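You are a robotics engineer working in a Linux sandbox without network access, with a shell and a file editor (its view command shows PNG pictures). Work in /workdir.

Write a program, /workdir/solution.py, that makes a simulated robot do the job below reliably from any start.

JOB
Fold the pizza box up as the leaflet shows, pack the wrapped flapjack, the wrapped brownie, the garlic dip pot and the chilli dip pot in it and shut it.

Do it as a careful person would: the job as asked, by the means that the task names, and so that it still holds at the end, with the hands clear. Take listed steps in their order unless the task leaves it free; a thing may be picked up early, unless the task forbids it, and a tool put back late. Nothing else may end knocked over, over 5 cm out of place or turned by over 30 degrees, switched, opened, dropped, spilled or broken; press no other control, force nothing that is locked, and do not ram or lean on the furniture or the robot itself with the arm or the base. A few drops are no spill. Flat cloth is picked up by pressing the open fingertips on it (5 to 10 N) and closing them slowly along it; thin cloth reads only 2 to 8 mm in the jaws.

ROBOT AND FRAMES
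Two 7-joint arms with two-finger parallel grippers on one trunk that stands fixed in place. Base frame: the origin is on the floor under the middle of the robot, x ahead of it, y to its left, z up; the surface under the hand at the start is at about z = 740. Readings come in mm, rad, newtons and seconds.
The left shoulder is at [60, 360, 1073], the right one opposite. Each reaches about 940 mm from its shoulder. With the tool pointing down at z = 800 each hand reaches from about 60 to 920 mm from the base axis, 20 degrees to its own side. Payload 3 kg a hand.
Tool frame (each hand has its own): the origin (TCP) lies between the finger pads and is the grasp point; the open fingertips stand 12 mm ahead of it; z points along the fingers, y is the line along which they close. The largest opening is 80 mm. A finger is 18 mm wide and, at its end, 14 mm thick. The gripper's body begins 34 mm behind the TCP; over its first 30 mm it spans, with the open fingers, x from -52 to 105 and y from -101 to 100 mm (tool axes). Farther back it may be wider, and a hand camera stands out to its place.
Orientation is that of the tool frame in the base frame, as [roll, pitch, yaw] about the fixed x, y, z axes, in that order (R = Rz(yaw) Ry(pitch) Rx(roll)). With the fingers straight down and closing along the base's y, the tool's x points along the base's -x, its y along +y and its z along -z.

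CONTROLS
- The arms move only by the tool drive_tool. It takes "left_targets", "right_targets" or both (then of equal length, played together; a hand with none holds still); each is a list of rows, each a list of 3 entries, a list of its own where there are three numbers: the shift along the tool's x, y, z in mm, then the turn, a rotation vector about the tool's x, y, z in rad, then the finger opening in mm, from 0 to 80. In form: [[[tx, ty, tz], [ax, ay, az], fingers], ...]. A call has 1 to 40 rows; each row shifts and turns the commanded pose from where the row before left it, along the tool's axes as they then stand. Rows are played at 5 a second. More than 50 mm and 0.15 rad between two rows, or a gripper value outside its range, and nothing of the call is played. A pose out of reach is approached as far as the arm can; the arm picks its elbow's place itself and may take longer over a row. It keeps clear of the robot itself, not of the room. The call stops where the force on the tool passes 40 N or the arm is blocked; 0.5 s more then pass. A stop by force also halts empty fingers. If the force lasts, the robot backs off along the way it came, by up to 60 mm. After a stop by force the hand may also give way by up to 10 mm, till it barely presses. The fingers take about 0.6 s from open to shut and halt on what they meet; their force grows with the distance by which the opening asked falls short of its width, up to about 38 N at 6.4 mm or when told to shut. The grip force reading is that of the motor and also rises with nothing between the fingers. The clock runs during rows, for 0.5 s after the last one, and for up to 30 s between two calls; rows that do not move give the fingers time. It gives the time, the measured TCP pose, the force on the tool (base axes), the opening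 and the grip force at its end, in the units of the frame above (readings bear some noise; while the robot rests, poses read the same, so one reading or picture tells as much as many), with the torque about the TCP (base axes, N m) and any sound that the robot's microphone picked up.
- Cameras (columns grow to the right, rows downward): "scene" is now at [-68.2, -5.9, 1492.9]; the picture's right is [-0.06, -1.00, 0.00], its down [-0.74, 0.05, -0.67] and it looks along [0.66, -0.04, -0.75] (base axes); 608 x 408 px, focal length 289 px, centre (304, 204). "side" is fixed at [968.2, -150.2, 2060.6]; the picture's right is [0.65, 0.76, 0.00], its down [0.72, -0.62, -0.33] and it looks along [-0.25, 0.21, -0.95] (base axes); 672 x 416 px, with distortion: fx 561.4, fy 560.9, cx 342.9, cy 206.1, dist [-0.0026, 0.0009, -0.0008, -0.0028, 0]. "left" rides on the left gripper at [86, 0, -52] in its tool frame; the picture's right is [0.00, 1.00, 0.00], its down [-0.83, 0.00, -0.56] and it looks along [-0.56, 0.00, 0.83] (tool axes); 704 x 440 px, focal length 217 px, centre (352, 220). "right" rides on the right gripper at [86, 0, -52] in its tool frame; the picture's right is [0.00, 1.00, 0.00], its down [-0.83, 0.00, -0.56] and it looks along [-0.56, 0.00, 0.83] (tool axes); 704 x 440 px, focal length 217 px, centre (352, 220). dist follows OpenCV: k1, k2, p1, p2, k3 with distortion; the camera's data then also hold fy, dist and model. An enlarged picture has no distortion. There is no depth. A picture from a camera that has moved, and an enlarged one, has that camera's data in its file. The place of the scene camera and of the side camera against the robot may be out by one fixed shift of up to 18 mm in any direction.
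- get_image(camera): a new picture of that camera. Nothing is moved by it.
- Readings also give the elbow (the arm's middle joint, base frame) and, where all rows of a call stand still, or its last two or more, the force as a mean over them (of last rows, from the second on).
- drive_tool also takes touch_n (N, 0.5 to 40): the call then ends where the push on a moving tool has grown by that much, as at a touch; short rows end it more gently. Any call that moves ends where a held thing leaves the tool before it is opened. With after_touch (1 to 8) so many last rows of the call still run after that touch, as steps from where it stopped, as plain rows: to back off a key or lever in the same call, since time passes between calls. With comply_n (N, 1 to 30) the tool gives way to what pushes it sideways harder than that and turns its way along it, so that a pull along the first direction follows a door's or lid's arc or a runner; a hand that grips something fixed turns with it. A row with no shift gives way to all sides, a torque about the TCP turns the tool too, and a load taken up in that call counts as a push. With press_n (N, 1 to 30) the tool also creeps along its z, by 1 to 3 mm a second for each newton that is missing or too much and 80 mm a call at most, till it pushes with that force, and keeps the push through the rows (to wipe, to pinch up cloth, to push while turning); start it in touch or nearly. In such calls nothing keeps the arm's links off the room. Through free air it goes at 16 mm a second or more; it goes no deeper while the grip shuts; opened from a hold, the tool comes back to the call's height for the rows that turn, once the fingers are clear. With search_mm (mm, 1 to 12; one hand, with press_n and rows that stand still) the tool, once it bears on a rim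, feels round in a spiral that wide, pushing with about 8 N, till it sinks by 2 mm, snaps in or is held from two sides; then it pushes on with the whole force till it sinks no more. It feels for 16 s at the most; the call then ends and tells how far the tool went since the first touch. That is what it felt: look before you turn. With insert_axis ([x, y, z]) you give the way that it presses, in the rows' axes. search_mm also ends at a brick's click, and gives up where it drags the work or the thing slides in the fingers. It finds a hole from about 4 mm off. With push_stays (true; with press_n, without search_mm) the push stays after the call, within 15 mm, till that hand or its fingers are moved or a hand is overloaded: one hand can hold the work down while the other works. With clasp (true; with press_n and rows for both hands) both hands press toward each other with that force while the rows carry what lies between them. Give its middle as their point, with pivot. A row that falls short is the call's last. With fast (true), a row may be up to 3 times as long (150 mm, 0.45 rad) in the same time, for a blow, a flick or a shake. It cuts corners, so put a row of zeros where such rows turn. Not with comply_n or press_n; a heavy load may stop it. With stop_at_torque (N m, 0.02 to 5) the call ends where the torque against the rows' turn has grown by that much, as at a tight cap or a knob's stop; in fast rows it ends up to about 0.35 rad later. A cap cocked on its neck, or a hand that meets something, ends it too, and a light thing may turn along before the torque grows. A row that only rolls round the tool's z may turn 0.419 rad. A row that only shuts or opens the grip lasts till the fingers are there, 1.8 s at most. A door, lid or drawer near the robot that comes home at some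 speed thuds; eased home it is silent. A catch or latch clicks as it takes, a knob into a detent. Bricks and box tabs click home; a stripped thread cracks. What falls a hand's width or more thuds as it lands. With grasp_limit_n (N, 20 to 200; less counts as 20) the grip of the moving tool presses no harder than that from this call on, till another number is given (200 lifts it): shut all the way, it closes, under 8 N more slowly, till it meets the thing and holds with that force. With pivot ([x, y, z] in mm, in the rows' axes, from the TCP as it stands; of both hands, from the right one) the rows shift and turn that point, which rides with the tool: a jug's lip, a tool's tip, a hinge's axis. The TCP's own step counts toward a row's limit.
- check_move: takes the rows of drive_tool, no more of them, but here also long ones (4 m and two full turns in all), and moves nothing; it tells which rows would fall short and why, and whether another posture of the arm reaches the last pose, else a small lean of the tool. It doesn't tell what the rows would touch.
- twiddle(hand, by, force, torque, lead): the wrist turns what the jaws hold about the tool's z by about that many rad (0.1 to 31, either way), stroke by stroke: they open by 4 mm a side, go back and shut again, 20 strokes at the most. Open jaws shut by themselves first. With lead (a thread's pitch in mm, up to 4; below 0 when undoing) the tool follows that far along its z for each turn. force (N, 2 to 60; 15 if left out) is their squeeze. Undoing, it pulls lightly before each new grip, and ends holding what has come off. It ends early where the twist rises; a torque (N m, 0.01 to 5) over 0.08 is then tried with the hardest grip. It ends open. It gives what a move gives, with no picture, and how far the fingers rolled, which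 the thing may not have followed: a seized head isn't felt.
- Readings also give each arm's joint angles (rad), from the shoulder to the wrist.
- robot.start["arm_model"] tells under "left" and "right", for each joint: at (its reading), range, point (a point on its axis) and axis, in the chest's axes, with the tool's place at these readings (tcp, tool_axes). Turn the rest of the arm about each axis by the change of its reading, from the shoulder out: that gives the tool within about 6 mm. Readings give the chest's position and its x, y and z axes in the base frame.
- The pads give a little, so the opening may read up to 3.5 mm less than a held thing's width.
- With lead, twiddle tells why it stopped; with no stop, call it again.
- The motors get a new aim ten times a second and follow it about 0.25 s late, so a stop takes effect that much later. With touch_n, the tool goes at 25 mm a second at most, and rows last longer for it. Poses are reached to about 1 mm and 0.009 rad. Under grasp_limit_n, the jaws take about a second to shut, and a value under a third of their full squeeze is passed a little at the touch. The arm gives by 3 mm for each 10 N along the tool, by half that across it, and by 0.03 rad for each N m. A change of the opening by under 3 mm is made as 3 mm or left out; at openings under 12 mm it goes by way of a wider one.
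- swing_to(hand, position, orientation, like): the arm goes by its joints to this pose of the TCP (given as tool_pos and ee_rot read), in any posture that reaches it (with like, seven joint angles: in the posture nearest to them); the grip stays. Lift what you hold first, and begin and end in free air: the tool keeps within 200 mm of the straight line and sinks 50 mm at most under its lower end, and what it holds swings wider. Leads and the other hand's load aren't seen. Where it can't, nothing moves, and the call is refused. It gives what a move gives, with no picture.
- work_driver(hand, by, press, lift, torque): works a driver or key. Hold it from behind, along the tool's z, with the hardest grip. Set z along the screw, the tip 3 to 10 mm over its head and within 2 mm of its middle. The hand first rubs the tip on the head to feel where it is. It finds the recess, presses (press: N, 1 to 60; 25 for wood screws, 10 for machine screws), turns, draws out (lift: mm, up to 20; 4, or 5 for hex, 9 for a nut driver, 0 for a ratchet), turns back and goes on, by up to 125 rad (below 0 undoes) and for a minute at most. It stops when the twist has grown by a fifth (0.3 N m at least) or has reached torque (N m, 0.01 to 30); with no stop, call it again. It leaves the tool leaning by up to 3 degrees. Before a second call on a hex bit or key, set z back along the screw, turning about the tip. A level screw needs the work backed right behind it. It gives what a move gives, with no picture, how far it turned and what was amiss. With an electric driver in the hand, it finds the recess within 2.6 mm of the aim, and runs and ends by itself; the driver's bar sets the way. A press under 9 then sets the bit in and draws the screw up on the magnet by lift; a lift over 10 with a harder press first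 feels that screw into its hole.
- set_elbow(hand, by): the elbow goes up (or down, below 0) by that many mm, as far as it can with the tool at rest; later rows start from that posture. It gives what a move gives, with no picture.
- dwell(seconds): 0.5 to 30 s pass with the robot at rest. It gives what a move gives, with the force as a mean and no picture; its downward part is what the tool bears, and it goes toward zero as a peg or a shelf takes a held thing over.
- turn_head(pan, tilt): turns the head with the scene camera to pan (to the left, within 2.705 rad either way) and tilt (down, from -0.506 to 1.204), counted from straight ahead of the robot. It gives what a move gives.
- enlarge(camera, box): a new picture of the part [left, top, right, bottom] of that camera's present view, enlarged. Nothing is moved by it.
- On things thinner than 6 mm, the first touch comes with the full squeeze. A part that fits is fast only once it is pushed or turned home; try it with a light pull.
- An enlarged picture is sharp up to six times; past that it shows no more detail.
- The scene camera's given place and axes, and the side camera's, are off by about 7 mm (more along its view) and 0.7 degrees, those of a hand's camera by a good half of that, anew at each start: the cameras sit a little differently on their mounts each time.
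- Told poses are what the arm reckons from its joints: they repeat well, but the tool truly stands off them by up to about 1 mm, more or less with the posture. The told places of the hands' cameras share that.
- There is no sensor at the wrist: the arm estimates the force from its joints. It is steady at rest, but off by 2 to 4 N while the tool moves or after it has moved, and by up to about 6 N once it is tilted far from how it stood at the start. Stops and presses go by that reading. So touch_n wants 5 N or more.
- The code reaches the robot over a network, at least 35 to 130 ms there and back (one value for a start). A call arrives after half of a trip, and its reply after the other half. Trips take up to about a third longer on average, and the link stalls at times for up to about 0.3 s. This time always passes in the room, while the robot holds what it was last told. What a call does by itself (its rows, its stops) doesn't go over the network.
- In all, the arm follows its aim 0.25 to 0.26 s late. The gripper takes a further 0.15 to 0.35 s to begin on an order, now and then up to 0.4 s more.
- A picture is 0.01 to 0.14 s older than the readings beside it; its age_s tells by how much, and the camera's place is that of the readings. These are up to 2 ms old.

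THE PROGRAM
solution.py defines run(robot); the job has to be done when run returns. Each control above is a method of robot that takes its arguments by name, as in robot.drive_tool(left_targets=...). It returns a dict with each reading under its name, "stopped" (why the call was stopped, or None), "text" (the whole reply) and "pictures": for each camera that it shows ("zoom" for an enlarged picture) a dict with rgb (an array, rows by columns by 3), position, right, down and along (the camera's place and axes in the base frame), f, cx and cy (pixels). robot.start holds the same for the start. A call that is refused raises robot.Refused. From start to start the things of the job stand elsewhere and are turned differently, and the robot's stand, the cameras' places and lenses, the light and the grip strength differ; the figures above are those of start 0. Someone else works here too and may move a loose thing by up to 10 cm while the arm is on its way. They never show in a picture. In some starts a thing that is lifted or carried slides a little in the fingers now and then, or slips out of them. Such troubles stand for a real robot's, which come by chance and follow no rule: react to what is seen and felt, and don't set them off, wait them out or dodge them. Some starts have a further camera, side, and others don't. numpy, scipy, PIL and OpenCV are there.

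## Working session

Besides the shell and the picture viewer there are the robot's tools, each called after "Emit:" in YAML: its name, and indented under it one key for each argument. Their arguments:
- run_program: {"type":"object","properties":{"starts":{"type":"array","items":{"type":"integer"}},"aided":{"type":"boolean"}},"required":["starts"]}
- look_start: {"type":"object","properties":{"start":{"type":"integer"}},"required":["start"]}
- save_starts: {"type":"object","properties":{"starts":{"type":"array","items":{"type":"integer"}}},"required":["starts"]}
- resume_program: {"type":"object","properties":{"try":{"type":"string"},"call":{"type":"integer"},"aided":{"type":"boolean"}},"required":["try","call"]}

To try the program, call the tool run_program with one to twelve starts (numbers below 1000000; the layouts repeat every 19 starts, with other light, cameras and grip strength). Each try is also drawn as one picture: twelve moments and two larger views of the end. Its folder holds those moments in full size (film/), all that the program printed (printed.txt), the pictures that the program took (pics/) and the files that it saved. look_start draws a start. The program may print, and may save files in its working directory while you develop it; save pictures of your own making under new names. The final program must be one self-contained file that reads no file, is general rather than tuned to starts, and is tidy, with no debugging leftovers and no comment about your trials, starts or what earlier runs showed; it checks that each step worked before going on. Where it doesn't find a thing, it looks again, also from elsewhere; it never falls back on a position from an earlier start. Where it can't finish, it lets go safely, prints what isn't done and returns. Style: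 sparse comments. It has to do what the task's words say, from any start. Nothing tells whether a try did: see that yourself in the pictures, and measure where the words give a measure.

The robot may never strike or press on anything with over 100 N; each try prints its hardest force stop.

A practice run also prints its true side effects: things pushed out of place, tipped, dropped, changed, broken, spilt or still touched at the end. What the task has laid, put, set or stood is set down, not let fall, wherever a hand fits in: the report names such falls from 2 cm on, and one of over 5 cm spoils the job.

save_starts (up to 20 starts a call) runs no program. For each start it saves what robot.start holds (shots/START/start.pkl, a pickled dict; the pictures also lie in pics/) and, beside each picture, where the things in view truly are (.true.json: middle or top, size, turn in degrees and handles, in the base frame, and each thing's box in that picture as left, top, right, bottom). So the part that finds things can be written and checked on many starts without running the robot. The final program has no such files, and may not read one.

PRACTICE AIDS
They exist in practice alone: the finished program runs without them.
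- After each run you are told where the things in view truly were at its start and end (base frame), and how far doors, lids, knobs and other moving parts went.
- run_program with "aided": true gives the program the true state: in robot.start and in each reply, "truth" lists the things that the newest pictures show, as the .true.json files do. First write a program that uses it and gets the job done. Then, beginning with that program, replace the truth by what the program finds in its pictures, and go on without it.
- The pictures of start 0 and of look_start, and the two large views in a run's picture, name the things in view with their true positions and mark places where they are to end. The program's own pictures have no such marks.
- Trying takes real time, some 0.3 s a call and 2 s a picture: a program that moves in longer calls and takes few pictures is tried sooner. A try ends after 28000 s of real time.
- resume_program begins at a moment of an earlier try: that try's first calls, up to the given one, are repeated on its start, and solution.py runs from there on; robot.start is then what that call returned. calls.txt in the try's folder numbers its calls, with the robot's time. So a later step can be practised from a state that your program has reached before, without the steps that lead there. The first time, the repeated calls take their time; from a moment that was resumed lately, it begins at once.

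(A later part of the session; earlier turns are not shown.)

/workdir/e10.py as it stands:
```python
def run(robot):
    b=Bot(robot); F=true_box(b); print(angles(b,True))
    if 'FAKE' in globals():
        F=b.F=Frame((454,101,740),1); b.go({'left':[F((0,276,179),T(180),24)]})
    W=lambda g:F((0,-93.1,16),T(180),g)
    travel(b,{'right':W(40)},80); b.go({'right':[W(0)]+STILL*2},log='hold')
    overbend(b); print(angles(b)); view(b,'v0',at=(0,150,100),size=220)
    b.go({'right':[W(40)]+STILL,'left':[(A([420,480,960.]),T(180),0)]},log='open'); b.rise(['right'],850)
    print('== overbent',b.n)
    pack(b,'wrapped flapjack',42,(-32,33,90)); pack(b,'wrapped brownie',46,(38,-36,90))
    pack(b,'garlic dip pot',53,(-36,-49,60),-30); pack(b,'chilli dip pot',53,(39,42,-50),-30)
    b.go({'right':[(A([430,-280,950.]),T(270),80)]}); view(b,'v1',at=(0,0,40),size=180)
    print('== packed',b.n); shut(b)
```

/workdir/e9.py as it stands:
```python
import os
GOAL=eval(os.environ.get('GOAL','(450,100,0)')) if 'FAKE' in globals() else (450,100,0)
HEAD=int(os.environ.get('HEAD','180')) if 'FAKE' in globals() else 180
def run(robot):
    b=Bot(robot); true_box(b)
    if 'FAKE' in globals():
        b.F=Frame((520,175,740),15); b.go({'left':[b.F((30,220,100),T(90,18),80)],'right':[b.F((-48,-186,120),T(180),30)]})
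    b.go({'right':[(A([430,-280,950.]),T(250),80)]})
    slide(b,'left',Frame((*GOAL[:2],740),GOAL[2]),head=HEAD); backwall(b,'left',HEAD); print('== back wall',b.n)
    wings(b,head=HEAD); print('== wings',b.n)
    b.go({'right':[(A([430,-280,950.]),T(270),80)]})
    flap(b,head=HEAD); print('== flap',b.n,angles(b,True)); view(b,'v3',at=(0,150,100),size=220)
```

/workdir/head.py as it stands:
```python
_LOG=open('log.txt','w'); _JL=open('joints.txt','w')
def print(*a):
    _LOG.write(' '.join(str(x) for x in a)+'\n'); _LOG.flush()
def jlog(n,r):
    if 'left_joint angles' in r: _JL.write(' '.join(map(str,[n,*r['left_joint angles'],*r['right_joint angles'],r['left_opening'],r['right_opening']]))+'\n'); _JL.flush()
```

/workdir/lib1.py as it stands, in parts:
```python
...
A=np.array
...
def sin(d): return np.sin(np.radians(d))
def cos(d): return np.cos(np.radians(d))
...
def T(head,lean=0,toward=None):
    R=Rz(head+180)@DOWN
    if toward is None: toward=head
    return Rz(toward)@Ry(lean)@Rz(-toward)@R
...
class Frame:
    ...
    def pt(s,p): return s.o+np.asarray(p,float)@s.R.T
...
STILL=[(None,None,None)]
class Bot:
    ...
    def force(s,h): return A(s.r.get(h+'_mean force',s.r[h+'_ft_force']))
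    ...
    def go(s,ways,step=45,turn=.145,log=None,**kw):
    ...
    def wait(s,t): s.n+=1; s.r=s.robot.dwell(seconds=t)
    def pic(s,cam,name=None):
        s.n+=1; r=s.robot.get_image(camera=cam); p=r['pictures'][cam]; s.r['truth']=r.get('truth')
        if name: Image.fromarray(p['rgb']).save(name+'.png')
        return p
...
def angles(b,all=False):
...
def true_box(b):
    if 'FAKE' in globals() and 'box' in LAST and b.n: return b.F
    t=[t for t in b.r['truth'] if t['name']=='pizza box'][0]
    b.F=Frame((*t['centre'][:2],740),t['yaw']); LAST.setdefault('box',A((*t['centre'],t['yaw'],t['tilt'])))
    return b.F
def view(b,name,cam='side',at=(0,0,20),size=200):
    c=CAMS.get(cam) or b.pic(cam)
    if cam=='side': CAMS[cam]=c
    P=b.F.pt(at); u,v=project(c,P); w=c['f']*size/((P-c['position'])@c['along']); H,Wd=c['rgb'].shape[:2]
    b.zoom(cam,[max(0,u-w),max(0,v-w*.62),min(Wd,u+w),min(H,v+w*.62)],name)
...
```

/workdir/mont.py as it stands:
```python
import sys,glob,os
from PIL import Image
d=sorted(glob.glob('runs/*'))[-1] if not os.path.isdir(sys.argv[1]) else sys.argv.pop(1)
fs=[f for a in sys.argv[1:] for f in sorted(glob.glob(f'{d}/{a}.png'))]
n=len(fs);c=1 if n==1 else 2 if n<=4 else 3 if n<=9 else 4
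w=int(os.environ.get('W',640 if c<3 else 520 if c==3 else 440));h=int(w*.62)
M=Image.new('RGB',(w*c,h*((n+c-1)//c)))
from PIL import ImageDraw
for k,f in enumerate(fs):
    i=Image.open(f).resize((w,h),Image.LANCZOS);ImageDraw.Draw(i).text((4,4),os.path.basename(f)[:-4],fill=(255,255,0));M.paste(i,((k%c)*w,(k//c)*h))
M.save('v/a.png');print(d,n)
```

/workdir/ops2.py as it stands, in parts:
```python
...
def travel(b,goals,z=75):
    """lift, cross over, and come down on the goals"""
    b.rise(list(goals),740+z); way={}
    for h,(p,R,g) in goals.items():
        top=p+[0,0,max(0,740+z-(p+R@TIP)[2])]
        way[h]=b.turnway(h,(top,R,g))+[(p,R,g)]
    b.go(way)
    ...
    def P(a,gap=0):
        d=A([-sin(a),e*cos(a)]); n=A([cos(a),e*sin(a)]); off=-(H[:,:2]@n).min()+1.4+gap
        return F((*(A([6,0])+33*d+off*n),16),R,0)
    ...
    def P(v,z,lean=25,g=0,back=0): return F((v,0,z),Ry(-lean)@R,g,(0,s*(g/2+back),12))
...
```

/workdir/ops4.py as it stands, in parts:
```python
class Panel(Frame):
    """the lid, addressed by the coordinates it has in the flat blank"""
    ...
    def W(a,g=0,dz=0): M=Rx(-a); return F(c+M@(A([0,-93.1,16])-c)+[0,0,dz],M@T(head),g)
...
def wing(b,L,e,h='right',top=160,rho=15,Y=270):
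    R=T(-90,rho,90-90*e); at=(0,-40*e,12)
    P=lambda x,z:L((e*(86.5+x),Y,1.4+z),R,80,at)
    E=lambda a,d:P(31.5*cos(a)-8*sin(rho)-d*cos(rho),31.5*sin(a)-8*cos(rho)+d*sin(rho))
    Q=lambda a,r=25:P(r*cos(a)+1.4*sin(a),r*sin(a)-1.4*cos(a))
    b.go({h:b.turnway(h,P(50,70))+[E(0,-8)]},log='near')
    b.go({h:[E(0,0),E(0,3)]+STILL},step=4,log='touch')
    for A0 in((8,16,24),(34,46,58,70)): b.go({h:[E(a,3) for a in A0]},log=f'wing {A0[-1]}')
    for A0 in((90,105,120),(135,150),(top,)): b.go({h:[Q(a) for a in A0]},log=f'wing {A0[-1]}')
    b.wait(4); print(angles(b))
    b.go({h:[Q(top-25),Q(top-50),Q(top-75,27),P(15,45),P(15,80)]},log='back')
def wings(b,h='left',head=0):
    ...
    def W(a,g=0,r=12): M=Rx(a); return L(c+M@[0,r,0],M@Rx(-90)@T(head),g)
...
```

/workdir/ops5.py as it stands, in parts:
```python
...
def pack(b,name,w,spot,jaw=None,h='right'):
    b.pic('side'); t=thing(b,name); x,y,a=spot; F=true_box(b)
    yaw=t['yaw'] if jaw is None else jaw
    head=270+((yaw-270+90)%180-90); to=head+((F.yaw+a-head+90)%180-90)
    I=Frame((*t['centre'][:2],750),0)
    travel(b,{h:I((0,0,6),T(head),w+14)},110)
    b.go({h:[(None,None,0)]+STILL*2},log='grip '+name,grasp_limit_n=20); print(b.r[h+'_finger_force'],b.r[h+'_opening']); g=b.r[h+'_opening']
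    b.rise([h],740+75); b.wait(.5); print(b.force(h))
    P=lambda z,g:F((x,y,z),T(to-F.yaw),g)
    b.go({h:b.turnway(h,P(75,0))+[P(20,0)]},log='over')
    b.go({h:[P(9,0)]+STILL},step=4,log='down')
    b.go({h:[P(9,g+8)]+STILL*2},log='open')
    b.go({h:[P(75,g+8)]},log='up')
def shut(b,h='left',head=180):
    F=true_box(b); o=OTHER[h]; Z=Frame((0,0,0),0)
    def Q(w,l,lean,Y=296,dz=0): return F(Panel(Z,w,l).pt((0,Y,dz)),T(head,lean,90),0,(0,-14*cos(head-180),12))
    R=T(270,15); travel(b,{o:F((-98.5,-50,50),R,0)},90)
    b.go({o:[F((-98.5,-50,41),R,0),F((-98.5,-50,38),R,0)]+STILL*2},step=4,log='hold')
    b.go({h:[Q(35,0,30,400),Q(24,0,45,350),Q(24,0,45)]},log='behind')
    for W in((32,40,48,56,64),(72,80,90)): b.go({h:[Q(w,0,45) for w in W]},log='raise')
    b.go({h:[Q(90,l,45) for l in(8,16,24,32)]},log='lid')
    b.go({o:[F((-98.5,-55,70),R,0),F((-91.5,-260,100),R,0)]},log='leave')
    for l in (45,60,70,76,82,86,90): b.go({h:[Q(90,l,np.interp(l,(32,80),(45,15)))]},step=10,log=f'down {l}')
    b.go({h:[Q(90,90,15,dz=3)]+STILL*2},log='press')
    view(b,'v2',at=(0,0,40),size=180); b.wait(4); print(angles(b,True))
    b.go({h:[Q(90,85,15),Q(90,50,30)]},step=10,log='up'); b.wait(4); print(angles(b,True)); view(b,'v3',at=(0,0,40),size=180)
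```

```bash
cd /workdir; ./L2 200 | grep -v -E 'over|down r|open r|up r|grip|^\[ ?-?[0-9]\.|^[0-9]'; python3 mont.py 'v*'
```

```text
(454.0, 101.0, 741.0, 1.0, 0) Fl=63.6 Lid=-1.1 Lw=87.9 Rw=79.9 Bw=32.4 Lbe=94.4 Rbe=93.1
[3 307.3] hold r [-0.8 -94. 15.3] F[0.3 -1.6 0.3] o9 In=100.4 Fw=89.6 Top=80.2 Ls=90.7 Rs=90.8
[4 309.8] near l [-0.2 306.9 134.5] F[1.5 -0.2 -1. ] o34 
[5 311.2] push 325 l [-0.6 289.5 124.1] F[3.1 0.2 -0.4] o34 Fl=80.2
[6 312.1] push 319 l [-0.5 284.6 121.2] F[1. 0.1 0.2] o34 Fl=91.4
[7 313.1] push 313 l [0.3 280.3 118.5] F[2.5 3.8 1.4] o34 Fl=103.2
[8 314.5] close l [0. 277.6 122.9] F[1.8 2.1 0.5] o23 Fl=103.9
[9 315.5] push l [-0.4 271.3 119.2] F[1.4 5.1 2.4] o23 Fl=122.3
[10 316.4] push l [-0. 262.3 114.3] F[1.9 0.9 1. ] o23 Fl=137.1
[11 317.6] squeeze l [-0.3 263. 107.1] F[2.8 -0.2 -0.5] o9 Fl=166.0
[13 321.7] off l [-0.2 305. 147.4] F[2.6 -3.4 -2. ] o46 Fl=94.3
== packed 60
[63 397.0] hold r [-97.5 -50.9 41.9] F[1.1 -2.2 13.6] o0 (452.0, 99.0, 741.0, 0.0, 0) Ls=88.1
[64 399.1] behind l [-0.5 288.8 71.3] F[1.1 0.3 -0.3] o0 
[65 400.6] raise l [-0.4 195.5 170.5] F[2.7 -0.8 -1.4] o0 Lid=2.9 Bw=61.3
[66 401.8] raise l [-0.1 107.6 191.4] F[2.7 -0.9 -0.8] o0 Lid=6.8 Bw=84.4
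[67 403.1] lid l [-0.4 22.6 167.8] F[1.6 -0.1 -0.2] o0 Lid=30.8 Bw=90.8
[68 404.9] leave r [-91.8 -261.2 100.5] F[2.2 -1. 2.1] o0 
[69 407.0] down 45 l [-0.1 -4.8 147.5] F[1.1 0.3 0.7] o0 Lid=43.5
[70 408.4] down 60 l [4.1 -20.1 139.1] F[1.5 -2.2 0.9] o4 stopped in row 4 (left hand): the force on the tool passed its limit at 53 N (the readings ['stopped in row 4 (left hand
[71 409.9] down 70 l [6.1 -24.2 134.2] F[3.7 0.2 4.6] o0 stopped in row 4 (left hand): the force on the tool passed its limit at 47 N (the readings ['stopped in row 4 (left hand): 
[72 411.2] down 76 l [8. -29.6 133.4] F[0.8 2.6 5.5] o1 stopped in row 4 (left hand): the force on the tool passed its limit at 54 N (the readings ['stopped in row 4 (left hand): 
[73 412.4] down 82 l [9.9 -34.2 133.3] F[2.1 -0.4 5.5] o0 stopped in row 3 (left hand): the force on the tool passed its limit at 56 N (the readings ['stopped in row 3 (left hand
[74 413.6] down 86 l [11.6 -36.9 131.9] F[2.8 -0.2 5.9] o0 stopped in row 4 (left hand): the force on the tool passed its limit at 58 N (the readings ['stopped in row 4 (left hand
[75 414.7] down 90 l [12.9 -39. 131.1] F[1.3 -0.1 7.9] o1 stopped in row 3 (left hand): the force on the tool passed its limit at 52 N (the readings ['stopped in row 3 (left hand
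(464.0, 49.0, 741.0, 3.0, 0) Lid=46.4 Fl=94.2 Rw=73.6 Lw=87.9 Bw=90.8 Top=79.7 Rs=87.8 Ls=88.2 Rbe=94.0 In=99.1
[79 421.6] up l [15.9 -46.5 129.4] F[2.5 -0.8 7. ] o0 stopped in row 3 (left hand): the force on the tool passed its limit at 57 N (the readings ['stopped in row 3 (left hand):
(466.0, 44.0, 741.0, 5.0, 0) Lid=46.4 Fl=94.2 Rw=73.8 Lw=87.9 Bw=90.7 Top=79.7 Rs=87.8 Ls=88.2 Rbe=93.9 In=99.1
runs/046_start7 4
```

View /workdir/runs/046_start7/film.png

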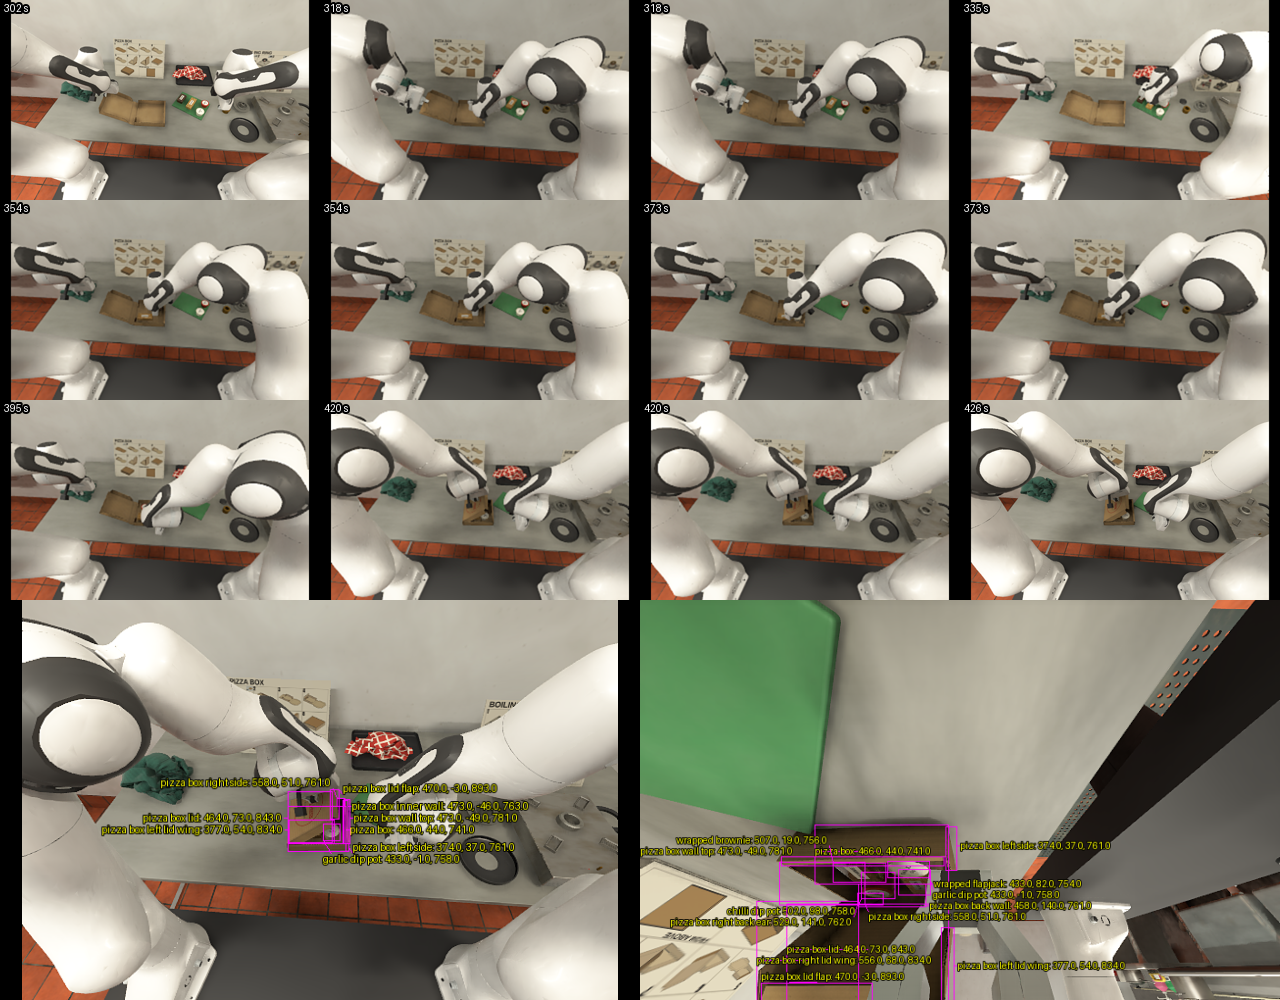

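```bash
cd /workdir; grep -n -E 'wing 1[56]0|touch|pinch' runs/043_start7/log.txt | cut -c1-170
python3 - <<'E'
s=open('ops4.py').read()
s=s.replace("""    b.wait(4); print(angles(b))
    b.go({h:[Q(top-25)""","""    for z in (5,2,-1,-4,-7):
        b.go({h:[P(-24,z)]+STILL},log=f'flat {z}')
        if np.linalg.norm(b.force(h))>14: break
    b.wait(1); print(angles(b))
    b.go({h:[Q(top),Q(top-25)""")
open('ops4.py','w').write(s)
s=open('ops5.py').read()
s=s.replace("""    for l in (45,60,70,76,82,86,90): b.go({h:[Q(90,l,np.interp(l,(32,80),(45,15)))]},step=10,log=f'down {l}')
    b.go({h:[Q(90,90,15,dz=3)]+STILL*2},log='press')
""","""    for l in (42,50,60,70,76,82,86,90):
        if b.go({h:[Q(90,l,np.interp(l,(32,80),(45,15)))]},step=10,log=f'down {l}'): raise RuntimeError('jam')
    b.go({h:[Q(90,90,15,dz=4)]+STILL*2},log='press')
""")
open('ops5.py','w').write(s)
a=open('e9.py').read(); c=open('e10.py').read()
c=c[c.index("    W=lambda g"):]
open('e11.py','w').write(a.replace("; view(b,'v3',at=(0,150,100),size=220)","; F=true_box(b)")+c)
E
./mk.sh head.py lib1.py ops2.py ops3.py ops4.py ops5.py e11.py; python3 fake.py 7
```

```text
1:[4 226.2] pinch l [ -0.4 -93.2  16.2] e[-0.3 -0.1  0.2] F[ 0.  -0.  -0.8] o9   In=100.0 Fw=89.5 Top=80.5 Lfe=89.5 Ls=90.7 Rs=90.9 Lbe=95.2 Rbe=93.8
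8:[13 246.7] pinch l [ 48.2 271.5 115.1] e[-1.8  0.5 -0.4] F[ 0.9 -2.3 -1. ] o3   Lid=-1.2 Bw=34.0
10:[15 251.9] touch r [ 76.5 239.9  98.2] e[ 2.1  0.1 -1. ] F[ 1.8 -0.7  0.9] o80   
14:[19 256.6] wing 150 r [ 31.8 227.1 119.4] e[ 4.7 -1.5  2.9] F[ 4.7 -4.7  4.2] o80   Rw=125.5 Lid=1.8 Bw=31.0
15:[20 257.3] wing 160 r [ 29.5 230.  116.2] e[ 4.4 -0.7  2.9] F[ 3.9 -5.7  6.7] o80   (447.0, 101.0, 743.0, 0.0, 1) Rw=137.1 Lid=2.7
19:[27 268.6] pinch l [-51.9 272.5 112.1] e[-1.9 -0.2 -0.7] F[ 2.6 -0.3 -1.3] o3   
21:[29 271.7] touch r [-75.6 242.6  95. ] e[-1.2  1.3 -2. ] F[-3.4  0.1  1.1] o80   (453.0, 101.0, 742.0, 1.0, 0)
25:[33 276.3] wing 150 r [-27.4 231.  115. ] e[-0.4  0.7  0.5] F[-5.1 -3.2  4.1] o80 (l F[ 7.8  0.4 -4.5])   Lw=142.1 Lid=0.0
26:[34 277.1] wing 160 r [-25.4 233.  112.3] e[-0.4  0.6  1. ] F[-3.3 -3.9  4.7] o80 (l F[ 7.3  0.5 -4.6])   (457.0, 103.0, 742.0, 1.0, 0) Lw=151.5 Bw=32.1
31:[41 290.4] pinch l [ -1.8 294.6 125.4] e[-1.8  0.1 -0.2] F[ 1.3 -2.  -1.1] o3   
7 time 199 calls 115 low [26. 56. 76. 33.] issues 0
```

Emit:
resume_program:
  try: "042_start7"
  call: 126
  aided: true

```text
start 7: the program crashed; ended at 417 s after 125 calls; force stops 1, the hardest at 54 N; side effects: sides board was pushed out of place; pizza box flap is still touched; picture: runs/047_start7/film.png
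truly, at the start (base frame, mm): pizza box middle [605.0, 203.0, 741.0], turned 90.0 degrees; wrapped flapjack middle [553.0, -177.0, 761.0], turned -30.0 degrees; pizza box inside top [603.0, 203.0, 743.0], turned 90.0 degrees; wrapped brownie middle [591.0, -110.0, 763.0], turned -30.0 degrees; garlic dip pot middle [476.0, -226.0, 765.0], turned -30.0 degrees; chilli dip pot middle [549.0, -268.0, 765.0], turned -30.0 degrees; pizza box back wall middle [488.0, 202.0, 741.0], turned to 0.0 degrees (shut 90.0, open 0.0); pizza box left back ear middle [489.0, 91.0, 741.0], turned to 0.0 degrees (shut 90.0, open 0.0); pizza box left side middle [605.0, 92.0, 741.0], turned to 0.0 degrees (shut 90.0, open 0.0); pizza box right back ear middle [489.0, 313.0, 741.0], turned to 0.0 degrees (shut 90.0, open 0.0); pizza box right side middle [604.0, 314.0, 741.0], turned to 0.0 degrees (shut 90.0, open 0.0); pizza box lid middle [377.0, 202.0, 741.0], turned to 0.0 degrees (shut 90.0, open 0.0); pizza box left lid wing middle [375.0, 100.0, 741.0], turned to 0.0 degrees (shut 90.0, open 0.0); pizza box front wall middle [721.0, 203.0, 741.0], turned to -0.0 degrees (shut 90.0, open 0.0); pizza box right lid wing middle [374.0, 304.0, 741.0], turned to 0.0 degrees (shut 90.0, open 0.0); pizza box left front ear middle [722.0, 92.0, 741.0], turned to 0.0 degrees (shut 90.0, open 0.0)
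truly, at the end (base frame, mm): pizza box middle [431.0, -84.0, 741.0], turned 2.0 degrees; wrapped flapjack middle [408.0, -63.0, 754.0], turned -84.0 degrees; pizza box inside top [431.0, -83.0, 743.0], turned 2.0 degrees; wrapped brownie middle [495.0, -120.0, 756.0], turned -81.0 degrees; garlic dip pot middle [448.0, -146.0, 758.0], turned -111.0 degrees; chilli dip pot middle [493.0, -41.0, 758.0], turned -47.0 degrees; pizza box lid middle [426.0, 53.0, 836.0], turned to 85.0 degrees (shut 90.0, open 0.0); pizza box lid flap middle [426.0, 40.0, 926.0], turned to 96.6 degrees (shut 90.0, open 0.0); pizza box right lid wing middle [511.0, 42.0, 839.0], turned to 98.0 degrees (shut 90.0, open 0.0); pizza box wall top middle [435.0, -178.0, 781.0], turned to 79.1 degrees (shut 90.0, open 0.0); pizza box inner wall middle [434.0, -174.0, 763.0], turned to 99.7 degrees (shut 90.0, open 0.0); pizza box left side middle [339.0, -88.0, 761.0], turned to 88.2 degrees (shut 90.0, open 0.0); pizza box front wall middle [435.0, -181.0, 761.0], turned to 89.4 degrees (shut 90.0, open 0.0); pizza box left lid wing middle [342.0, 35.0, 839.0], turned to 98.4 degrees (shut 90.0, open 0.0); pizza box right back ear middle [497.0, 10.0, 761.0], turned to 93.3 degrees (shut 90.0, open 0.0); pizza box back wall middle [427.0, 32.0, 743.0], turned to 3.7 degrees (shut 90.0, open 0.0)
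truly, parts that move: pizza box back wall turns from 90 (shut) to 0 (open) degrees: 0 at the start, 0 to 87.4 on the way, 3.7 at the end; pizza box left back ear turns from 90 (shut) to 0 (open) degrees: 0 at the start, 0 to 95.2 on the way, 94.3 at the end; pizza box left side turns from 90 (shut) to 0 (open) degrees: 0 at the start, 0 to 90.7 on the way, 88.2 at the end; pizza box right back ear turns from 90 (shut) to 0 (open) degrees: 0 at the start, 0 to 93.8 on the way, 93.3 at the end; pizza box right side turns from 90 (shut) to 0 (open) degrees: 0 at the start, 0 to 90.9 on the way, 90.5 at the end; pizza box lid turns from 90 (shut) to 0 (open) degrees: 0 at the start, -2.7 to 86.4 on the way, 85 at the end; pizza box left lid wing turns from 90 (shut) to 0 (open) degrees: 0 at the start, 0 to 172 on the way, 98.4 at the end; pizza box front wall turns from 90 (shut) to 0 (open) degrees: -0 at the start, -0 to 90.6 on the way, 89.4 at the end
Traceback (most recent call last):
  File "solution.py", line 336, in run
    print('== packed',b.n); shut(b)
                            ~~~~^^^
  File "solution.py", line 312, in shut
    if b.go({h:[Q(90,l,np.interp(l,(32,80),(45,15)))]},step=10,log=f'down {l}'): raise RuntimeError('jam')
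                                                                                 ^^^^^^^^^^^^^^^^^^^^^^^^^
RuntimeError: jam
```

```bash
cd /workdir; ./L2 200 | grep -v -E 'over|down r|open r|up r|grip|^\[ ?-?[0-9]\.|^[0-9]|wing [0-9]+ |near|push 3'; python3 mont.py 'v[23]*'
```

```text
[4 226.2] pinch l [-0.4 -93.2 16.2] F[0. -0. -0.8] o9 In=100.0 Fw=89.5 Top=80.5 Lfe=89.5 Ls=90.7 Rs=90.9 Lbe=95.2 Rbe=93.8
[5 228.1] carry l [-111.6 -143.6 16.1] F[1.2 -0.7 -0.1] o9 (450.0, 101.0, 742.0, 0.0, 0)
[6 231.0] pitch l [-0.5 112.8 192.3] F[3.9 -2.3 6.4] o9 (450.0, 202.0, 838.0, 0.0, 87) Fw=90.6 Bw=87.3 Lbe=94.4 Rbe=93.1
[8 237.5] back l [0.4 -93.8 18.3] F[0.3 0. 2.8] o9 (450.0, 100.0, 742.0, 0.0, 0) In=100.8 Fw=89.6 Top=79.8 Bw=33.2
[9 238.9] open l [-0.5 -92.9 15.5] F[1.3 0.2 1.1] o40 In=99.3
== back wall 10
[13 246.7] pinch l [48.2 271.5 115.1] F[0.9 -2.3 -1. ] o3 Lid=-1.2 Bw=34.0
[15 251.9] touch r [76.5 239.9 98.2] F[1.8 -0.7 0.9] o80 
[21 258.3] flat 5 r [27.6 232.7 112.2] F[1.5 -6.8 7. ] o80 Rw=150.7
[22 259.2] flat 2 r [26.5 234.4 109.6] F[0.3 -4.6 6.3] o80 Rw=160.4 Bw=30.2
[23 260.2] flat -1 r [26.3 235.9 107.7] F[-0.1 -7.3 9.8] o79 (449.0, 101.0, 744.0, 0.0, 1) Lid=3.7 Rw=166.5
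[24 261.1] flat -4 r [26.1 237.5 105.9] F[-1.7 -8.1 10.9] o79 (450.0, 101.0, 746.0, 0.0, 2) Lid=5.4 Rw=169.3
[25 262.1] flat -7 r [26.5 239.1 104.5] F[-1.7 -10. 11.8] o79 (452.0, 102.0, 749.0, 1.0, 4) Lid=7.4 Rw=172.0
[27 265.4] back r [64. 192.7 170. ] F[1.2 -0.4 -0.1] o80 (449.0, 100.0, 742.0, 0.0, 0) Rw=98.2 Lid=0.3 Bw=32.7
[30 267.0] open l [48.5 271.4 115.4] F[1.7 -2.3 -1.8] o50 Lid=-0.5
[32 270.3] pinch l [-51.7 272.5 112.4] F[1.8 -0.2 -1.6] o3 
[34 273.5] touch r [-75.2 242.5 94.8] F[-3.7 0.4 0.9] o80 (453.0, 101.0, 742.0, 0.0, 0)
[40 279.8] flat 5 r [-24.2 235.5 108.1] F[-2.6 -4. 6. ] o80 Lid=0.4 Lw=164.0 Bw=31.8
[41 280.8] flat 2 r [-24.1 236.9 106.8] F[-2.2 -6.1 7.9] o80 Lid=1.9 Lw=166.9
[42 281.7] flat -1 r [-23.9 238.2 105.4] F[-3.5 -8.3 8.2] o80 (455.0, 103.0, 746.0, 1.0, 2) Lid=3.3 Lw=169.9
[43 282.7] flat -4 r [-23.6 239.2 104.1] F[-4.4 -9.1 11.1] o80 (455.0, 104.0, 748.0, 1.0, 3) Lid=5.1 Lw=172.0 Bw=30.9
[45 286.1] back r [-61.5 196. 169.1] F[2. -0.4 2.3] o80 (451.0, 101.0, 741.0, 0.0, 0) Lw=98.6 Lid=-0.1 Bw=32.3
[47 287.9] open l [-52.1 273.2 112.6] F[2.3 -0.2 -1. ] o50 
== wings 47
[50 293.3] pinch l [-1.5 294.7 126. ] F[1.6 -2.3 -1. ] o3 
[51 296.6] flap l [-1.6 275.1 126.7] F[1.6 1. -0.9] o3 (449.0, 102.0, 741.0, 0.0, 0) Fl=111.8 Bw=31.5
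[53 302.9] back l [-1.6 282.7 131.8] F[1.5 -1.6 0.2] o3 Fl=66.4 Lid=-0.9 Bw=32.6
[54 304.5] off l [-1.5 276.1 179.5] F[1.7 -1.5 -0.7] o24 Fl=63.6
== flap 54 (449.0, 101.0, 741.0, 0.0, 0) Fl=63.6 Lid=-0.9 Rw=98.1 Lw=98.5 Bw=32.6 Rbe=93.1 Lbe=94.4
[57 310.1] hold r [0.4 -92.8 15.8] F[0.6 -0.5 0.8] o9 In=101.0
[62 317.5] close l [-1.1 277.1 123.8] F[1.9 0.3 -1.9] o23 Fl=104.6
[63 318.4] push l [-1.5 271.1 120.8] F[2.1 3. 0.8] o23 Fl=121.3
[64 319.4] push l [-1.3 263. 115.4] F[2. 2.1 3.4] o23 Fl=136.3
[65 320.5] squeeze l [-1.4 262.1 108.2] F[2. -0.6 0.4] o9 Fl=165.7
[67 325.4] off l [-0.8 304.2 147.8] F[2.6 -0.4 -1.3] o46 Fl=93.8
== packed 113
[116 403.2] hold r [-97.6 -49.2 37.6] F[0.7 -0.6 1.6] o8 (447.0, 102.0, 741.0, 0.0, 0)
[117 405.3] behind l [-0.6 289.6 71. ] F[1.4 -0.6 -2. ] o0 (445.0, 102.0, 741.0, 0.0, 0)
[118 406.9] raise l [-0.3 195. 170.3] F[2.6 -0.5 -1.2] o0 Lid=2.9
[119 408.8] raise l [-0.8 108.6 190.8] F[2. -1.4 -0.7] o0 Lid=6.9
[120 410.1] lid l [0.1 23.2 166.7] F[2.2 -0.3 -1.3] o0 Lid=31.1
[121 412.1] leave r [-91.9 -259.4 100. ] F[0.2 -0.8 0.6] o0 stopped in row 6 (right hand): the held thing left the tool; the commanded pose is now the ['stopped in row 6 (right h
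[122 413.2] down 42 l [-0.5 2.5 151. ] F[3.1 -0.9 -1.4] o0 Lid=13.1 Bw=53.6
[123 414.4] down 50 l [0.9 -11.8 139.7] F[3.2 2.5 6.3] o0 Lid=54.2 Bw=23.3
[124 415.6] down 60 l [2.2 -28.9 127. ] F[-1.5 4.1 26.9] o0 Lid=86.4
[125 416.6] down 70 l [3.5 -32.8 128.7] F[3. -0.1 1.9] o0 stopped in row 2 (left hand): the force on the tool passed its limit at 54 N (the readings ['stopped in row 2 (left han
runs/047_start7 1
```

```bash
cd /workdir; python3 - <<'E'
s=open('ops5.py').read()
a=s.index("    R=T(270,15); travel"); b=s.index("    b.go({h:[Q(35,0,30,400)")
s=s[:a]+"""    R=T(270,15); W=lambda g,z=24:F((-91.5,-50,z),R,g); travel(b,{o:W(20)},90)
    b.go({o:[W(0)]+STILL},log='hold')
"""+s[b:]
s=s.replace("""    b.go({o:[F((-98.5,-55,70),R,0),F((-91.5,-260,100),R,0)]},log='leave')""","""    b.go({o:[W(20)]+STILL},log='open'); b.go({o:[F((-91.5,-60,70),R,20),F((-91.5,-260,100),R,20)]},log='leave')""")
open('ops5.py','w').write(s)
open('e12.py','w').write("def run(robot):\n    b=Bot(robot); b.pic('side'); true_box(b); print(angles(b,True)); shut(b)\n")
E
./mk.sh head.py lib1.py ops2.py ops3.py ops4.py ops5.py e12.py; grep -n -E '^23[89] |^240 ' runs/047_start7/calls.txt
```

```text
238:238 397.1 s drive_tool
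239:239 397.1 s enlarge
240:240 399.0 s drive_tool
```

Emit:
resume_program:
  try: "047_start7"
  call: 239
  aided: true

```text
start 7: the program crashed; ended at 411 s after 8 calls; force stops 1, the hardest at 57 N; side effects: pizza box lid is still touched; pizza box left side is still touched; picture: runs/048_start7/film.png
truly, at the start (base frame, mm): pizza box middle [605.0, 203.0, 741.0], turned 90.0 degrees; wrapped flapjack middle [553.0, -177.0, 761.0], turned -30.0 degrees; pizza box inside top [603.0, 203.0, 743.0], turned 90.0 degrees; wrapped brownie middle [591.0, -110.0, 763.0], turned -30.0 degrees; garlic dip pot middle [476.0, -226.0, 765.0], turned -30.0 degrees; chilli dip pot middle [549.0, -268.0, 765.0], turned -30.0 degrees; pizza box back wall middle [488.0, 202.0, 741.0], turned to 0.0 degrees (shut 90.0, open 0.0); pizza box left back ear middle [489.0, 91.0, 741.0], turned to 0.0 degrees (shut 90.0, open 0.0); pizza box left side middle [605.0, 92.0, 741.0], turned to 0.0 degrees (shut 90.0, open 0.0); pizza box right back ear middle [489.0, 313.0, 741.0], turned to 0.0 degrees (shut 90.0, open 0.0); pizza box right side middle [604.0, 314.0, 741.0], turned to 0.0 degrees (shut 90.0, open 0.0); pizza box lid middle [377.0, 202.0, 741.0], turned to 0.0 degrees (shut 90.0, open 0.0); pizza box left lid wing middle [375.0, 100.0, 741.0], turned to 0.0 degrees (shut 90.0, open 0.0); pizza box front wall middle [721.0, 203.0, 741.0], turned to -0.0 degrees (shut 90.0, open 0.0); pizza box right lid wing middle [374.0, 304.0, 741.0], turned to 0.0 degrees (shut 90.0, open 0.0); pizza box left front ear middle [722.0, 92.0, 741.0], turned to 0.0 degrees (shut 90.0, open 0.0)
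truly, at the end (base frame, mm): pizza box middle [451.0, 102.0, 741.0], turned 0.0 degrees; wrapped flapjack middle [422.0, 136.0, 754.0], turned -90.0 degrees; pizza box inside top [451.0, 104.0, 743.0], turned 0.0 degrees; wrapped brownie middle [490.0, 67.0, 756.0], turned -90.0 degrees; garlic dip pot middle [438.0, 59.0, 758.0], turned -126.0 degrees; chilli dip pot middle [491.0, 145.0, 758.0], turned -50.0 degrees; pizza box lid flap middle [451.0, 89.0, 927.0], turned to 93.8 degrees (shut 90.0, open 0.0); pizza box left side middle [360.0, 102.0, 761.0], turned to 89.7 degrees (shut 90.0, open 0.0); pizza box lid middle [452.0, 150.0, 858.0], turned to 31.0 degrees (shut 90.0, open 0.0); pizza box inner wall middle [451.0, 12.0, 763.0], turned to 99.7 degrees (shut 90.0, open 0.0); pizza box wall top middle [451.0, 8.0, 781.0], turned to 79.1 degrees (shut 90.0, open 0.0); pizza box front wall middle [451.0, 5.0, 761.0], turned to 89.4 degrees (shut 90.0, open 0.0); pizza box left lid wing middle [367.0, 136.0, 853.0], turned to 98.5 degrees (shut 90.0, open 0.0); pizza box right lid wing middle [536.0, 136.0, 853.0], turned to 98.1 degrees (shut 90.0, open 0.0); pizza box left back ear middle [382.0, 193.0, 761.0], turned to 94.4 degrees (shut 90.0, open 0.0); pizza box back wall middle [452.0, 198.0, 761.0], turned to 90.8 degrees (shut 90.0, open 0.0)
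truly, parts that move: pizza box back wall turns from 90 (shut) to 0 (open) degrees: 0 at the start, 0 to 90.8 on the way, 90.8 at the end; pizza box left back ear turns from 90 (shut) to 0 (open) degrees: 0 at the start, 0 to 95.2 on the way, 94.4 at the end; pizza box left side turns from 90 (shut) to 0 (open) degrees: 0 at the start, 0 to 90.7 on the way, 89.7 at the end; pizza box right back ear turns from 90 (shut) to 0 (open) degrees: 0 at the start, 0 to 93.8 on the way, 93 at the end; pizza box right side turns from 90 (shut) to 0 (open) degrees: 0 at the start, 0 to 90.9 on the way, 90.5 at the end; pizza box lid turns from 90 (shut) to 0 (open) degrees: 0 at the start, -2.7 to 31 on the way, 31 at the end; pizza box left lid wing turns from 90 (shut) to 0 (open) degrees: 0 at the start, 0 to 172 on the way, 98.5 at the end; pizza box front wall turns from 90 (shut) to 0 (open) degrees: -0 at the start, -0 to 90.6 on the way, 89.4 at the end
Traceback (most recent call last):
  File "solution.py", line 317, in run
    b=Bot(robot); b.pic('side'); true_box(b); print(angles(b,True)); shut(b)
                                                                     ~~~~^^^
  File "solution.py", line 310, in shut
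    b.go({o:[W(20)]+STILL},log='open'); b.go({o:[F((-91.5,-60,70),R,20),F((-91.5,-260,100),R,20)]},log='leave')
             ~^^^^
TypeError: 'tuple' object is not callable
```

```bash
cd /workdir; ./L2 220; python3 mont.py 'v[23]*'
```

```text
(450.0, 102.0, 741.0, 0.0, 0) Fl=93.8 Lid=-1.0 Lw=98.5 Rw=98.1
[3 401.7] r [-93.9 -51.4 34.1] F[-0.4 -0.7 4.1] o44 stopped in row 10 (right hand): the force on the tool passed its limit at 57 N (the readin ['stopped in row 10 (right hand): the force on the tool 
[4 403.1] hold r [-91. -50. 24.] F[0.6 -0.6 1.9] o24 
[5 406.5] behind l [0. 289.5 71. ] F[2.4 -0.8 -2.1] o0 Ls=89.8
[6 408.1] raise l [-0.3 196.3 170.4] F[2.4 -1.8 -1.2] o0 Lid=2.9
[7 409.2] raise l [-0.9 108. 191. ] F[1.4 -0.7 -0.1] o0 Lid=6.8
[8 410.6] lid l [-0.5 23.4 166.7] F[1. 0.4 0.6] o0 Lid=30.9Traceback (most recent call last):
    fh = fp.fileno()
         ^^^^^^^^^
AttributeError: '_idat' object has no attribute 'fileno'

During handling of the above exception, another exception occurred:

Traceback (most recent call last):
  File "/workdir/mont.py", line 11, in <module>
    M.save('v/a.png');print(d,n)
    ~~~~~~^^^^^^^^^^^
ValueError: cannot write empty image
```

```bash
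cd /workdir; sed -i 's/for W in((32,40,48,56,64),(72,80,90)): b.go({h:\[Q(w,0,45) for w in W\]}/for V in((32,40,48,56,64),(72,80,90)): b.go({h:[Q(w,0,45) for w in V]}/' ops5.py
cat > e12.py <<'E'
def run(robot):
    b=Bot(robot); b.go({'right':[(None,None,20)]},grasp_limit_n=200); b.pic('side'); true_box(b); print(angles(b,True)); shut(b)
E
./mk.sh head.py lib1.py ops2.py ops3.py ops4.py ops5.py e12.py; python3 fake.py 7 | tail -1
```

```text
7 time 44 calls 20 low [  73.  219.  230. -707.] issues 18
```

Emit:
resume_program:
  try: "047_start7"
  call: 239
  aided: true

```text
start 7: the program ran to its end; ended at 437 s after 26 calls; force stops 0; side effects: pizza box lid is still touched; picture: runs/049_start7/film.png
truly, at the start (base frame, mm): pizza box middle [605.0, 203.0, 741.0], turned 90.0 degrees; wrapped flapjack middle [553.0, -177.0, 761.0], turned -30.0 degrees; pizza box inside top [603.0, 203.0, 743.0], turned 90.0 degrees; wrapped brownie middle [591.0, -110.0, 763.0], turned -30.0 degrees; garlic dip pot middle [476.0, -226.0, 765.0], turned -30.0 degrees; chilli dip pot middle [549.0, -268.0, 765.0], turned -30.0 degrees; pizza box back wall middle [488.0, 202.0, 741.0], turned to 0.0 degrees (shut 90.0, open 0.0); pizza box left back ear middle [489.0, 91.0, 741.0], turned to 0.0 degrees (shut 90.0, open 0.0); pizza box left side middle [605.0, 92.0, 741.0], turned to 0.0 degrees (shut 90.0, open 0.0); pizza box right back ear middle [489.0, 313.0, 741.0], turned to 0.0 degrees (shut 90.0, open 0.0); pizza box right side middle [604.0, 314.0, 741.0], turned to 0.0 degrees (shut 90.0, open 0.0); pizza box lid middle [377.0, 202.0, 741.0], turned to 0.0 degrees (shut 90.0, open 0.0); pizza box left lid wing middle [375.0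, 100.0, 741.0], turned to 0.0 degrees (shut 90.0, open 0.0); pizza box front wall middle [721.0, 203.0, 741.0], turned to -0.0 degrees (shut 90.0, open 0.0); pizza box right lid wing middle [374.0, 304.0, 741.0], turned to 0.0 degrees (shut 90.0, open 0.0); pizza box left front ear middle [722.0, 92.0, 741.0], turned to 0.0 degrees (shut 90.0, open 0.0)
truly, at the end (base frame, mm): pizza box middle [450.0, 100.0, 741.0], turned 0.0 degrees; wrapped flapjack middle [421.0, 135.0, 754.0], turned -90.0 degrees; pizza box inside top [450.0, 102.0, 743.0], turned 0.0 degrees; wrapped brownie middle [489.0, 66.0, 756.0], turned -91.0 degrees; garlic dip pot middle [415.0, 53.0, 758.0], turned -120.0 degrees; chilli dip pot middle [491.0, 143.0, 758.0], turned -51.0 degrees; pizza box lid flap middle [450.0, 53.0, 880.0], turned to 93.5 degrees (shut 90.0, open 0.0); pizza box lid middle [450.0, 134.0, 836.0], turned to 64.5 degrees (shut 90.0, open 0.0); pizza box left lid wing middle [365.0, 123.0, 826.0], turned to 98.4 degrees (shut 90.0, open 0.0); pizza box right lid wing middle [535.0, 122.0, 826.0], turned to 98.1 degrees (shut 90.0, open 0.0); pizza box wall top middle [449.0, 7.0, 781.0], turned to 79.1 degrees (shut 90.0, open 0.0); pizza box inner wall middle [449.0, 11.0, 763.0], turned to 99.7 degrees (shut 90.0, open 0.0); pizza box left side middle [358.0, 101.0, 761.0], turned to 89.3 degrees (shut 90.0, open 0.0); pizza box front wall middle [449.0, 4.0, 761.0], turned to 89.4 degrees (shut 90.0, open 0.0); pizza box right side middle [541.0, 100.0, 761.0], turned to 90.5 degrees (shut 90.0, open 0.0); pizza box back wall middle [450.0, 201.0, 761.0], turned to 77.2 degrees (shut 90.0, open 0.0)
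truly, parts that move: pizza box back wall turns from 90 (shut) to 0 (open) degrees: 0 at the start, 0 to 90.9 on the way, 77.2 at the end; pizza box left back ear turns from 90 (shut) to 0 (open) degrees: 0 at the start, 0 to 94.4 on the way, 94.4 at the end; pizza box left side turns from 90 (shut) to 0 (open) degrees: 0 at the start, 0 to 90.7 on the way, 89.3 at the end; pizza box right back ear turns from 90 (shut) to 0 (open) degrees: 0 at the start, 0 to 93.3 on the way, 93.3 at the end; pizza box right side turns from 90 (shut) to 0 (open) degrees: 0 at the start, 0 to 90.5 on the way, 90.5 at the end; pizza box lid turns from 90 (shut) to 0 (open) degrees: 0 at the start, -1 to 91.3 on the way, 64.5 at the end; pizza box left lid wing turns from 90 (shut) to 0 (open) degrees: 0 at the start, 0 to 98.5 on the way, 98.4 at the end; pizza box front wall turns from 90 (shut) to 0 (open) degrees: -0 at the start, -0 to 89.4 on the way, 89.4 at the end
```

```bash
cd /workdir; ./L2 220; python3 mont.py 'v[23]*' 2>&1 | tail -1
```

```text
(450.0, 102.0, 741.0, 0.0, 0) Fl=93.8 Lid=-1.0 Lw=98.5 Rw=98.1
[5 404.5] hold r [-93. -51.1 24. ] F[0.6 -0.6 1.5] o2 Ls=89.9 In=99.7 Top=79.1 Fw=89.4 Lbe=94.4 Rs=90.5 Bw=32.5 Rbe=93.0
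[6 406.8] behind l [-0.6 289.7 70.8] F[2.2 -0.8 -1.3] o0 Ls=89.2
[7 408.3] raise l [-1.2 194.6 168.9] F[3.3 -0.4 -2.1] o0 Lid=2.9 Bw=61.3
[8 409.5] raise l [-1.8 107.9 189.9] F[1.1 -0.9 -1.5] o0 Lid=6.8 Bw=84.3
[9 410.8] lid l [-1.8 22.1 165.5] F[2.6 0.6 -0.9] o0 Lid=31.2 Bw=90.8
[10 412.0] open r [-93.1 -50.5 24.2] F[0.9 -0.7 1.5] o20 
[11 413.9] leave r [-92.9 -260.6 99.6] F[1. 1.6 1.3] o20 
[12 415.1] down 42 l [-1.4 1.1 149.9] F[-0.2 0.2 -1.2] o0 Lid=41.2
[13 416.2] down 50 l [-1.4 -13.6 135.4] F[1.3 -1. 0.2] o0 (450.0, 100.0, 741.0, 0.0, 0) Lid=49.2
[14 418.1] down 60 l [-1.6 -28.7 113.7] F[1.8 -1.5 0. ] o0 Lid=59.4
[15 419.3] down 70 l [-2. -39.7 90. ] F[1.2 0.8 0.3] o0 Lid=69.9
[16 420.2] down 76 l [-1.7 -44.4 74.4] F[0.8 0. 0.2] o0 Lid=76.7
[17 421.2] down 82 l [-2.7 -48. 58.7] F[1.7 -0.2 1.4] o0 Lid=83.5
[18 422.1] down 86 l [-1.7 -49.1 48.1] F[0.4 1. 0.3] o0 Lid=88.2
[19 423.1] down 90 l [-1.7 -49.1 40. ] F[0.1 1.2 12. ] o0 Lid=91.2
(450.0, 100.0, 741.0, 0.0, 0) Top=79.1 Lid=91.3 Fl=93.6 In=99.7 Fw=89.4 Lw=98.5 Rw=98.1 Ls=89.3 Rs=90.5 Bw=90.8
[24 432.2] up l [-2.1 -12.7 136.6] F[2.2 -1.1 -1.6] o0 Lid=64.4 Bw=77.2
(450.0, 100.0, 741.0, 0.0, 0) Fl=93.5 Lid=64.5 Lw=98.4 Rw=98.1 Top=79.1 In=99.7 Ls=89.3 Fw=89.4 Rs=90.5 Bw=77.2
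runs/049_start7 2
```

```bash
cd /workdir
python3 - <<'E'
s=open('ops5.py').read()
s=s[:s.index('def shut')]+'''def shut(b,h='left',head=180):
    F=true_box(b); o=OTHER[h]; Z=Frame((0,0,0),0); s=cos(head-180)
    def Q(w,l,lean,Y=296,dz=0): return F(Panel(Z,w,l).pt((0,Y,dz)),T(head,lean,90),0,(0,-14*s,12))
    R=T(270,18); W=lambda g,z=24:F((-91.5,-58,z),R,g); travel(b,{o:W(20)},90)
    b.go({o:[W(0)]+STILL},log='hold')
    b.go({h:[Q(35,0,30,400),Q(24,0,45,350),Q(24,0,45)]},log='behind')
    b.go({h:[Q(w,0,45) for w in range(32,91,7)]+[Q(90,l,45) for l in(8,16,24,32)]},log='lid')
    b.go({o:[W(20)]+STILL},log='open'); R=T(270,20)
    b.go({o:[F((-91.5,-72,70),R,20),F((-60,-190,80),R,0),F((0,-170,55),R,0)]},log='leave')
    b.go({h:[Q(90,l,np.interp(l,(32,72),(45,25))) for l in(40,48,56,64,72)]},log='down')
    def V(l,g=80,Y=26.7,lean=25): d=96.5-Y; return F((0,Y,40.5+1.4/sin(l)+d*cos(l)/sin(l)),T(head,lean,90),g,(0,-g/2*s,12))
    b.go({h:[V(72,0,-40),V(70,80,0),V(66,80,30),V(70,80,30),V(74,80,29)]+STILL},step=12,log='back')
    view(b,'v0',at=(0,-40,40),size=180)
    P=lambda Y,z=48:F((0,Y,z),R,0,(-8.7,0,12))
    b.go({o:[P(-115)]},log='near')
    for Y in (-100,-92,-86,-81): b.go({o:[P(Y)]},step=5,log=f'tuck {Y}')
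    for l in (77,80,83): b.go({h:[V(l,80,29)]+STILL},log=f'lower {l}')
    view(b,'v1',at=(0,-40,40),size=180)
    b.go({o:[P(-100),P(-120,75)]},step=12,log='out')
    b.go({o:[P(-60,80),P(-60,62)]},log='over')
    for z in (56,50,46,43): b.go({o:[P(-60,z)]},step=4,log=f'press {z}')
    b.go({h:[V(70,80,35),F((0,120,130),T(head,25,90),80)]},log='left off')
    b.wait(4); print(angles(b,True))
    b.go({o:[P(-60,55)]},step=4,log='up'); b.go({o:[P(-60,120),P(-200,150)]},log='up')
    for k in range(4): b.wait(8); print(angles(b,True))
    view(b,'v2',at=(0,0,40),size=180)
'''
open('ops5.py','w').write(s)
E
cat > e12.py <<'E'
def run(robot):
    b=Bot(robot); b.pic('side'); F=true_box(b); print(angles(b,True))
    if 'FAKE' in globals():
        F=b.F=Frame((450,101,740),0); b.go({'left':[F((0,276,179),T(180),24)]})
    b.go({'left':[(A([420,480,960.]),T(180),0)]})
    pack(b,'wrapped flapjack',42,(-32,33,90)); pack(b,'wrapped brownie',46,(38,-36,90))
    pack(b,'garlic dip pot',53,(-36,-49,60),-30); pack(b,'chilli dip pot',53,(39,42,-50),-30)
    b.go({'right':[(A([430,-150,900.]),T(270),20)]},grasp_limit_n=200); b.pic('side')
    print('== packed',b.n); shut(b)
E
./mk.sh head.py lib1.py ops2.py ops3.py ops4.py ops5.py e12.py; python3 fake.py 7 | tail -8
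```

```text
!! call 43 shut:311<run:336 l: err 0 j4 0.46 hh,ha,aa,table [39. 37. -5. 74.]
!! call 44 shut:313<run:336 l: err 0 j4 0.48 hh,ha,aa,table [42. 38. -2. 44.]
7 time 132 calls 61 low [30. 37. -5. 33.] issues 2
```

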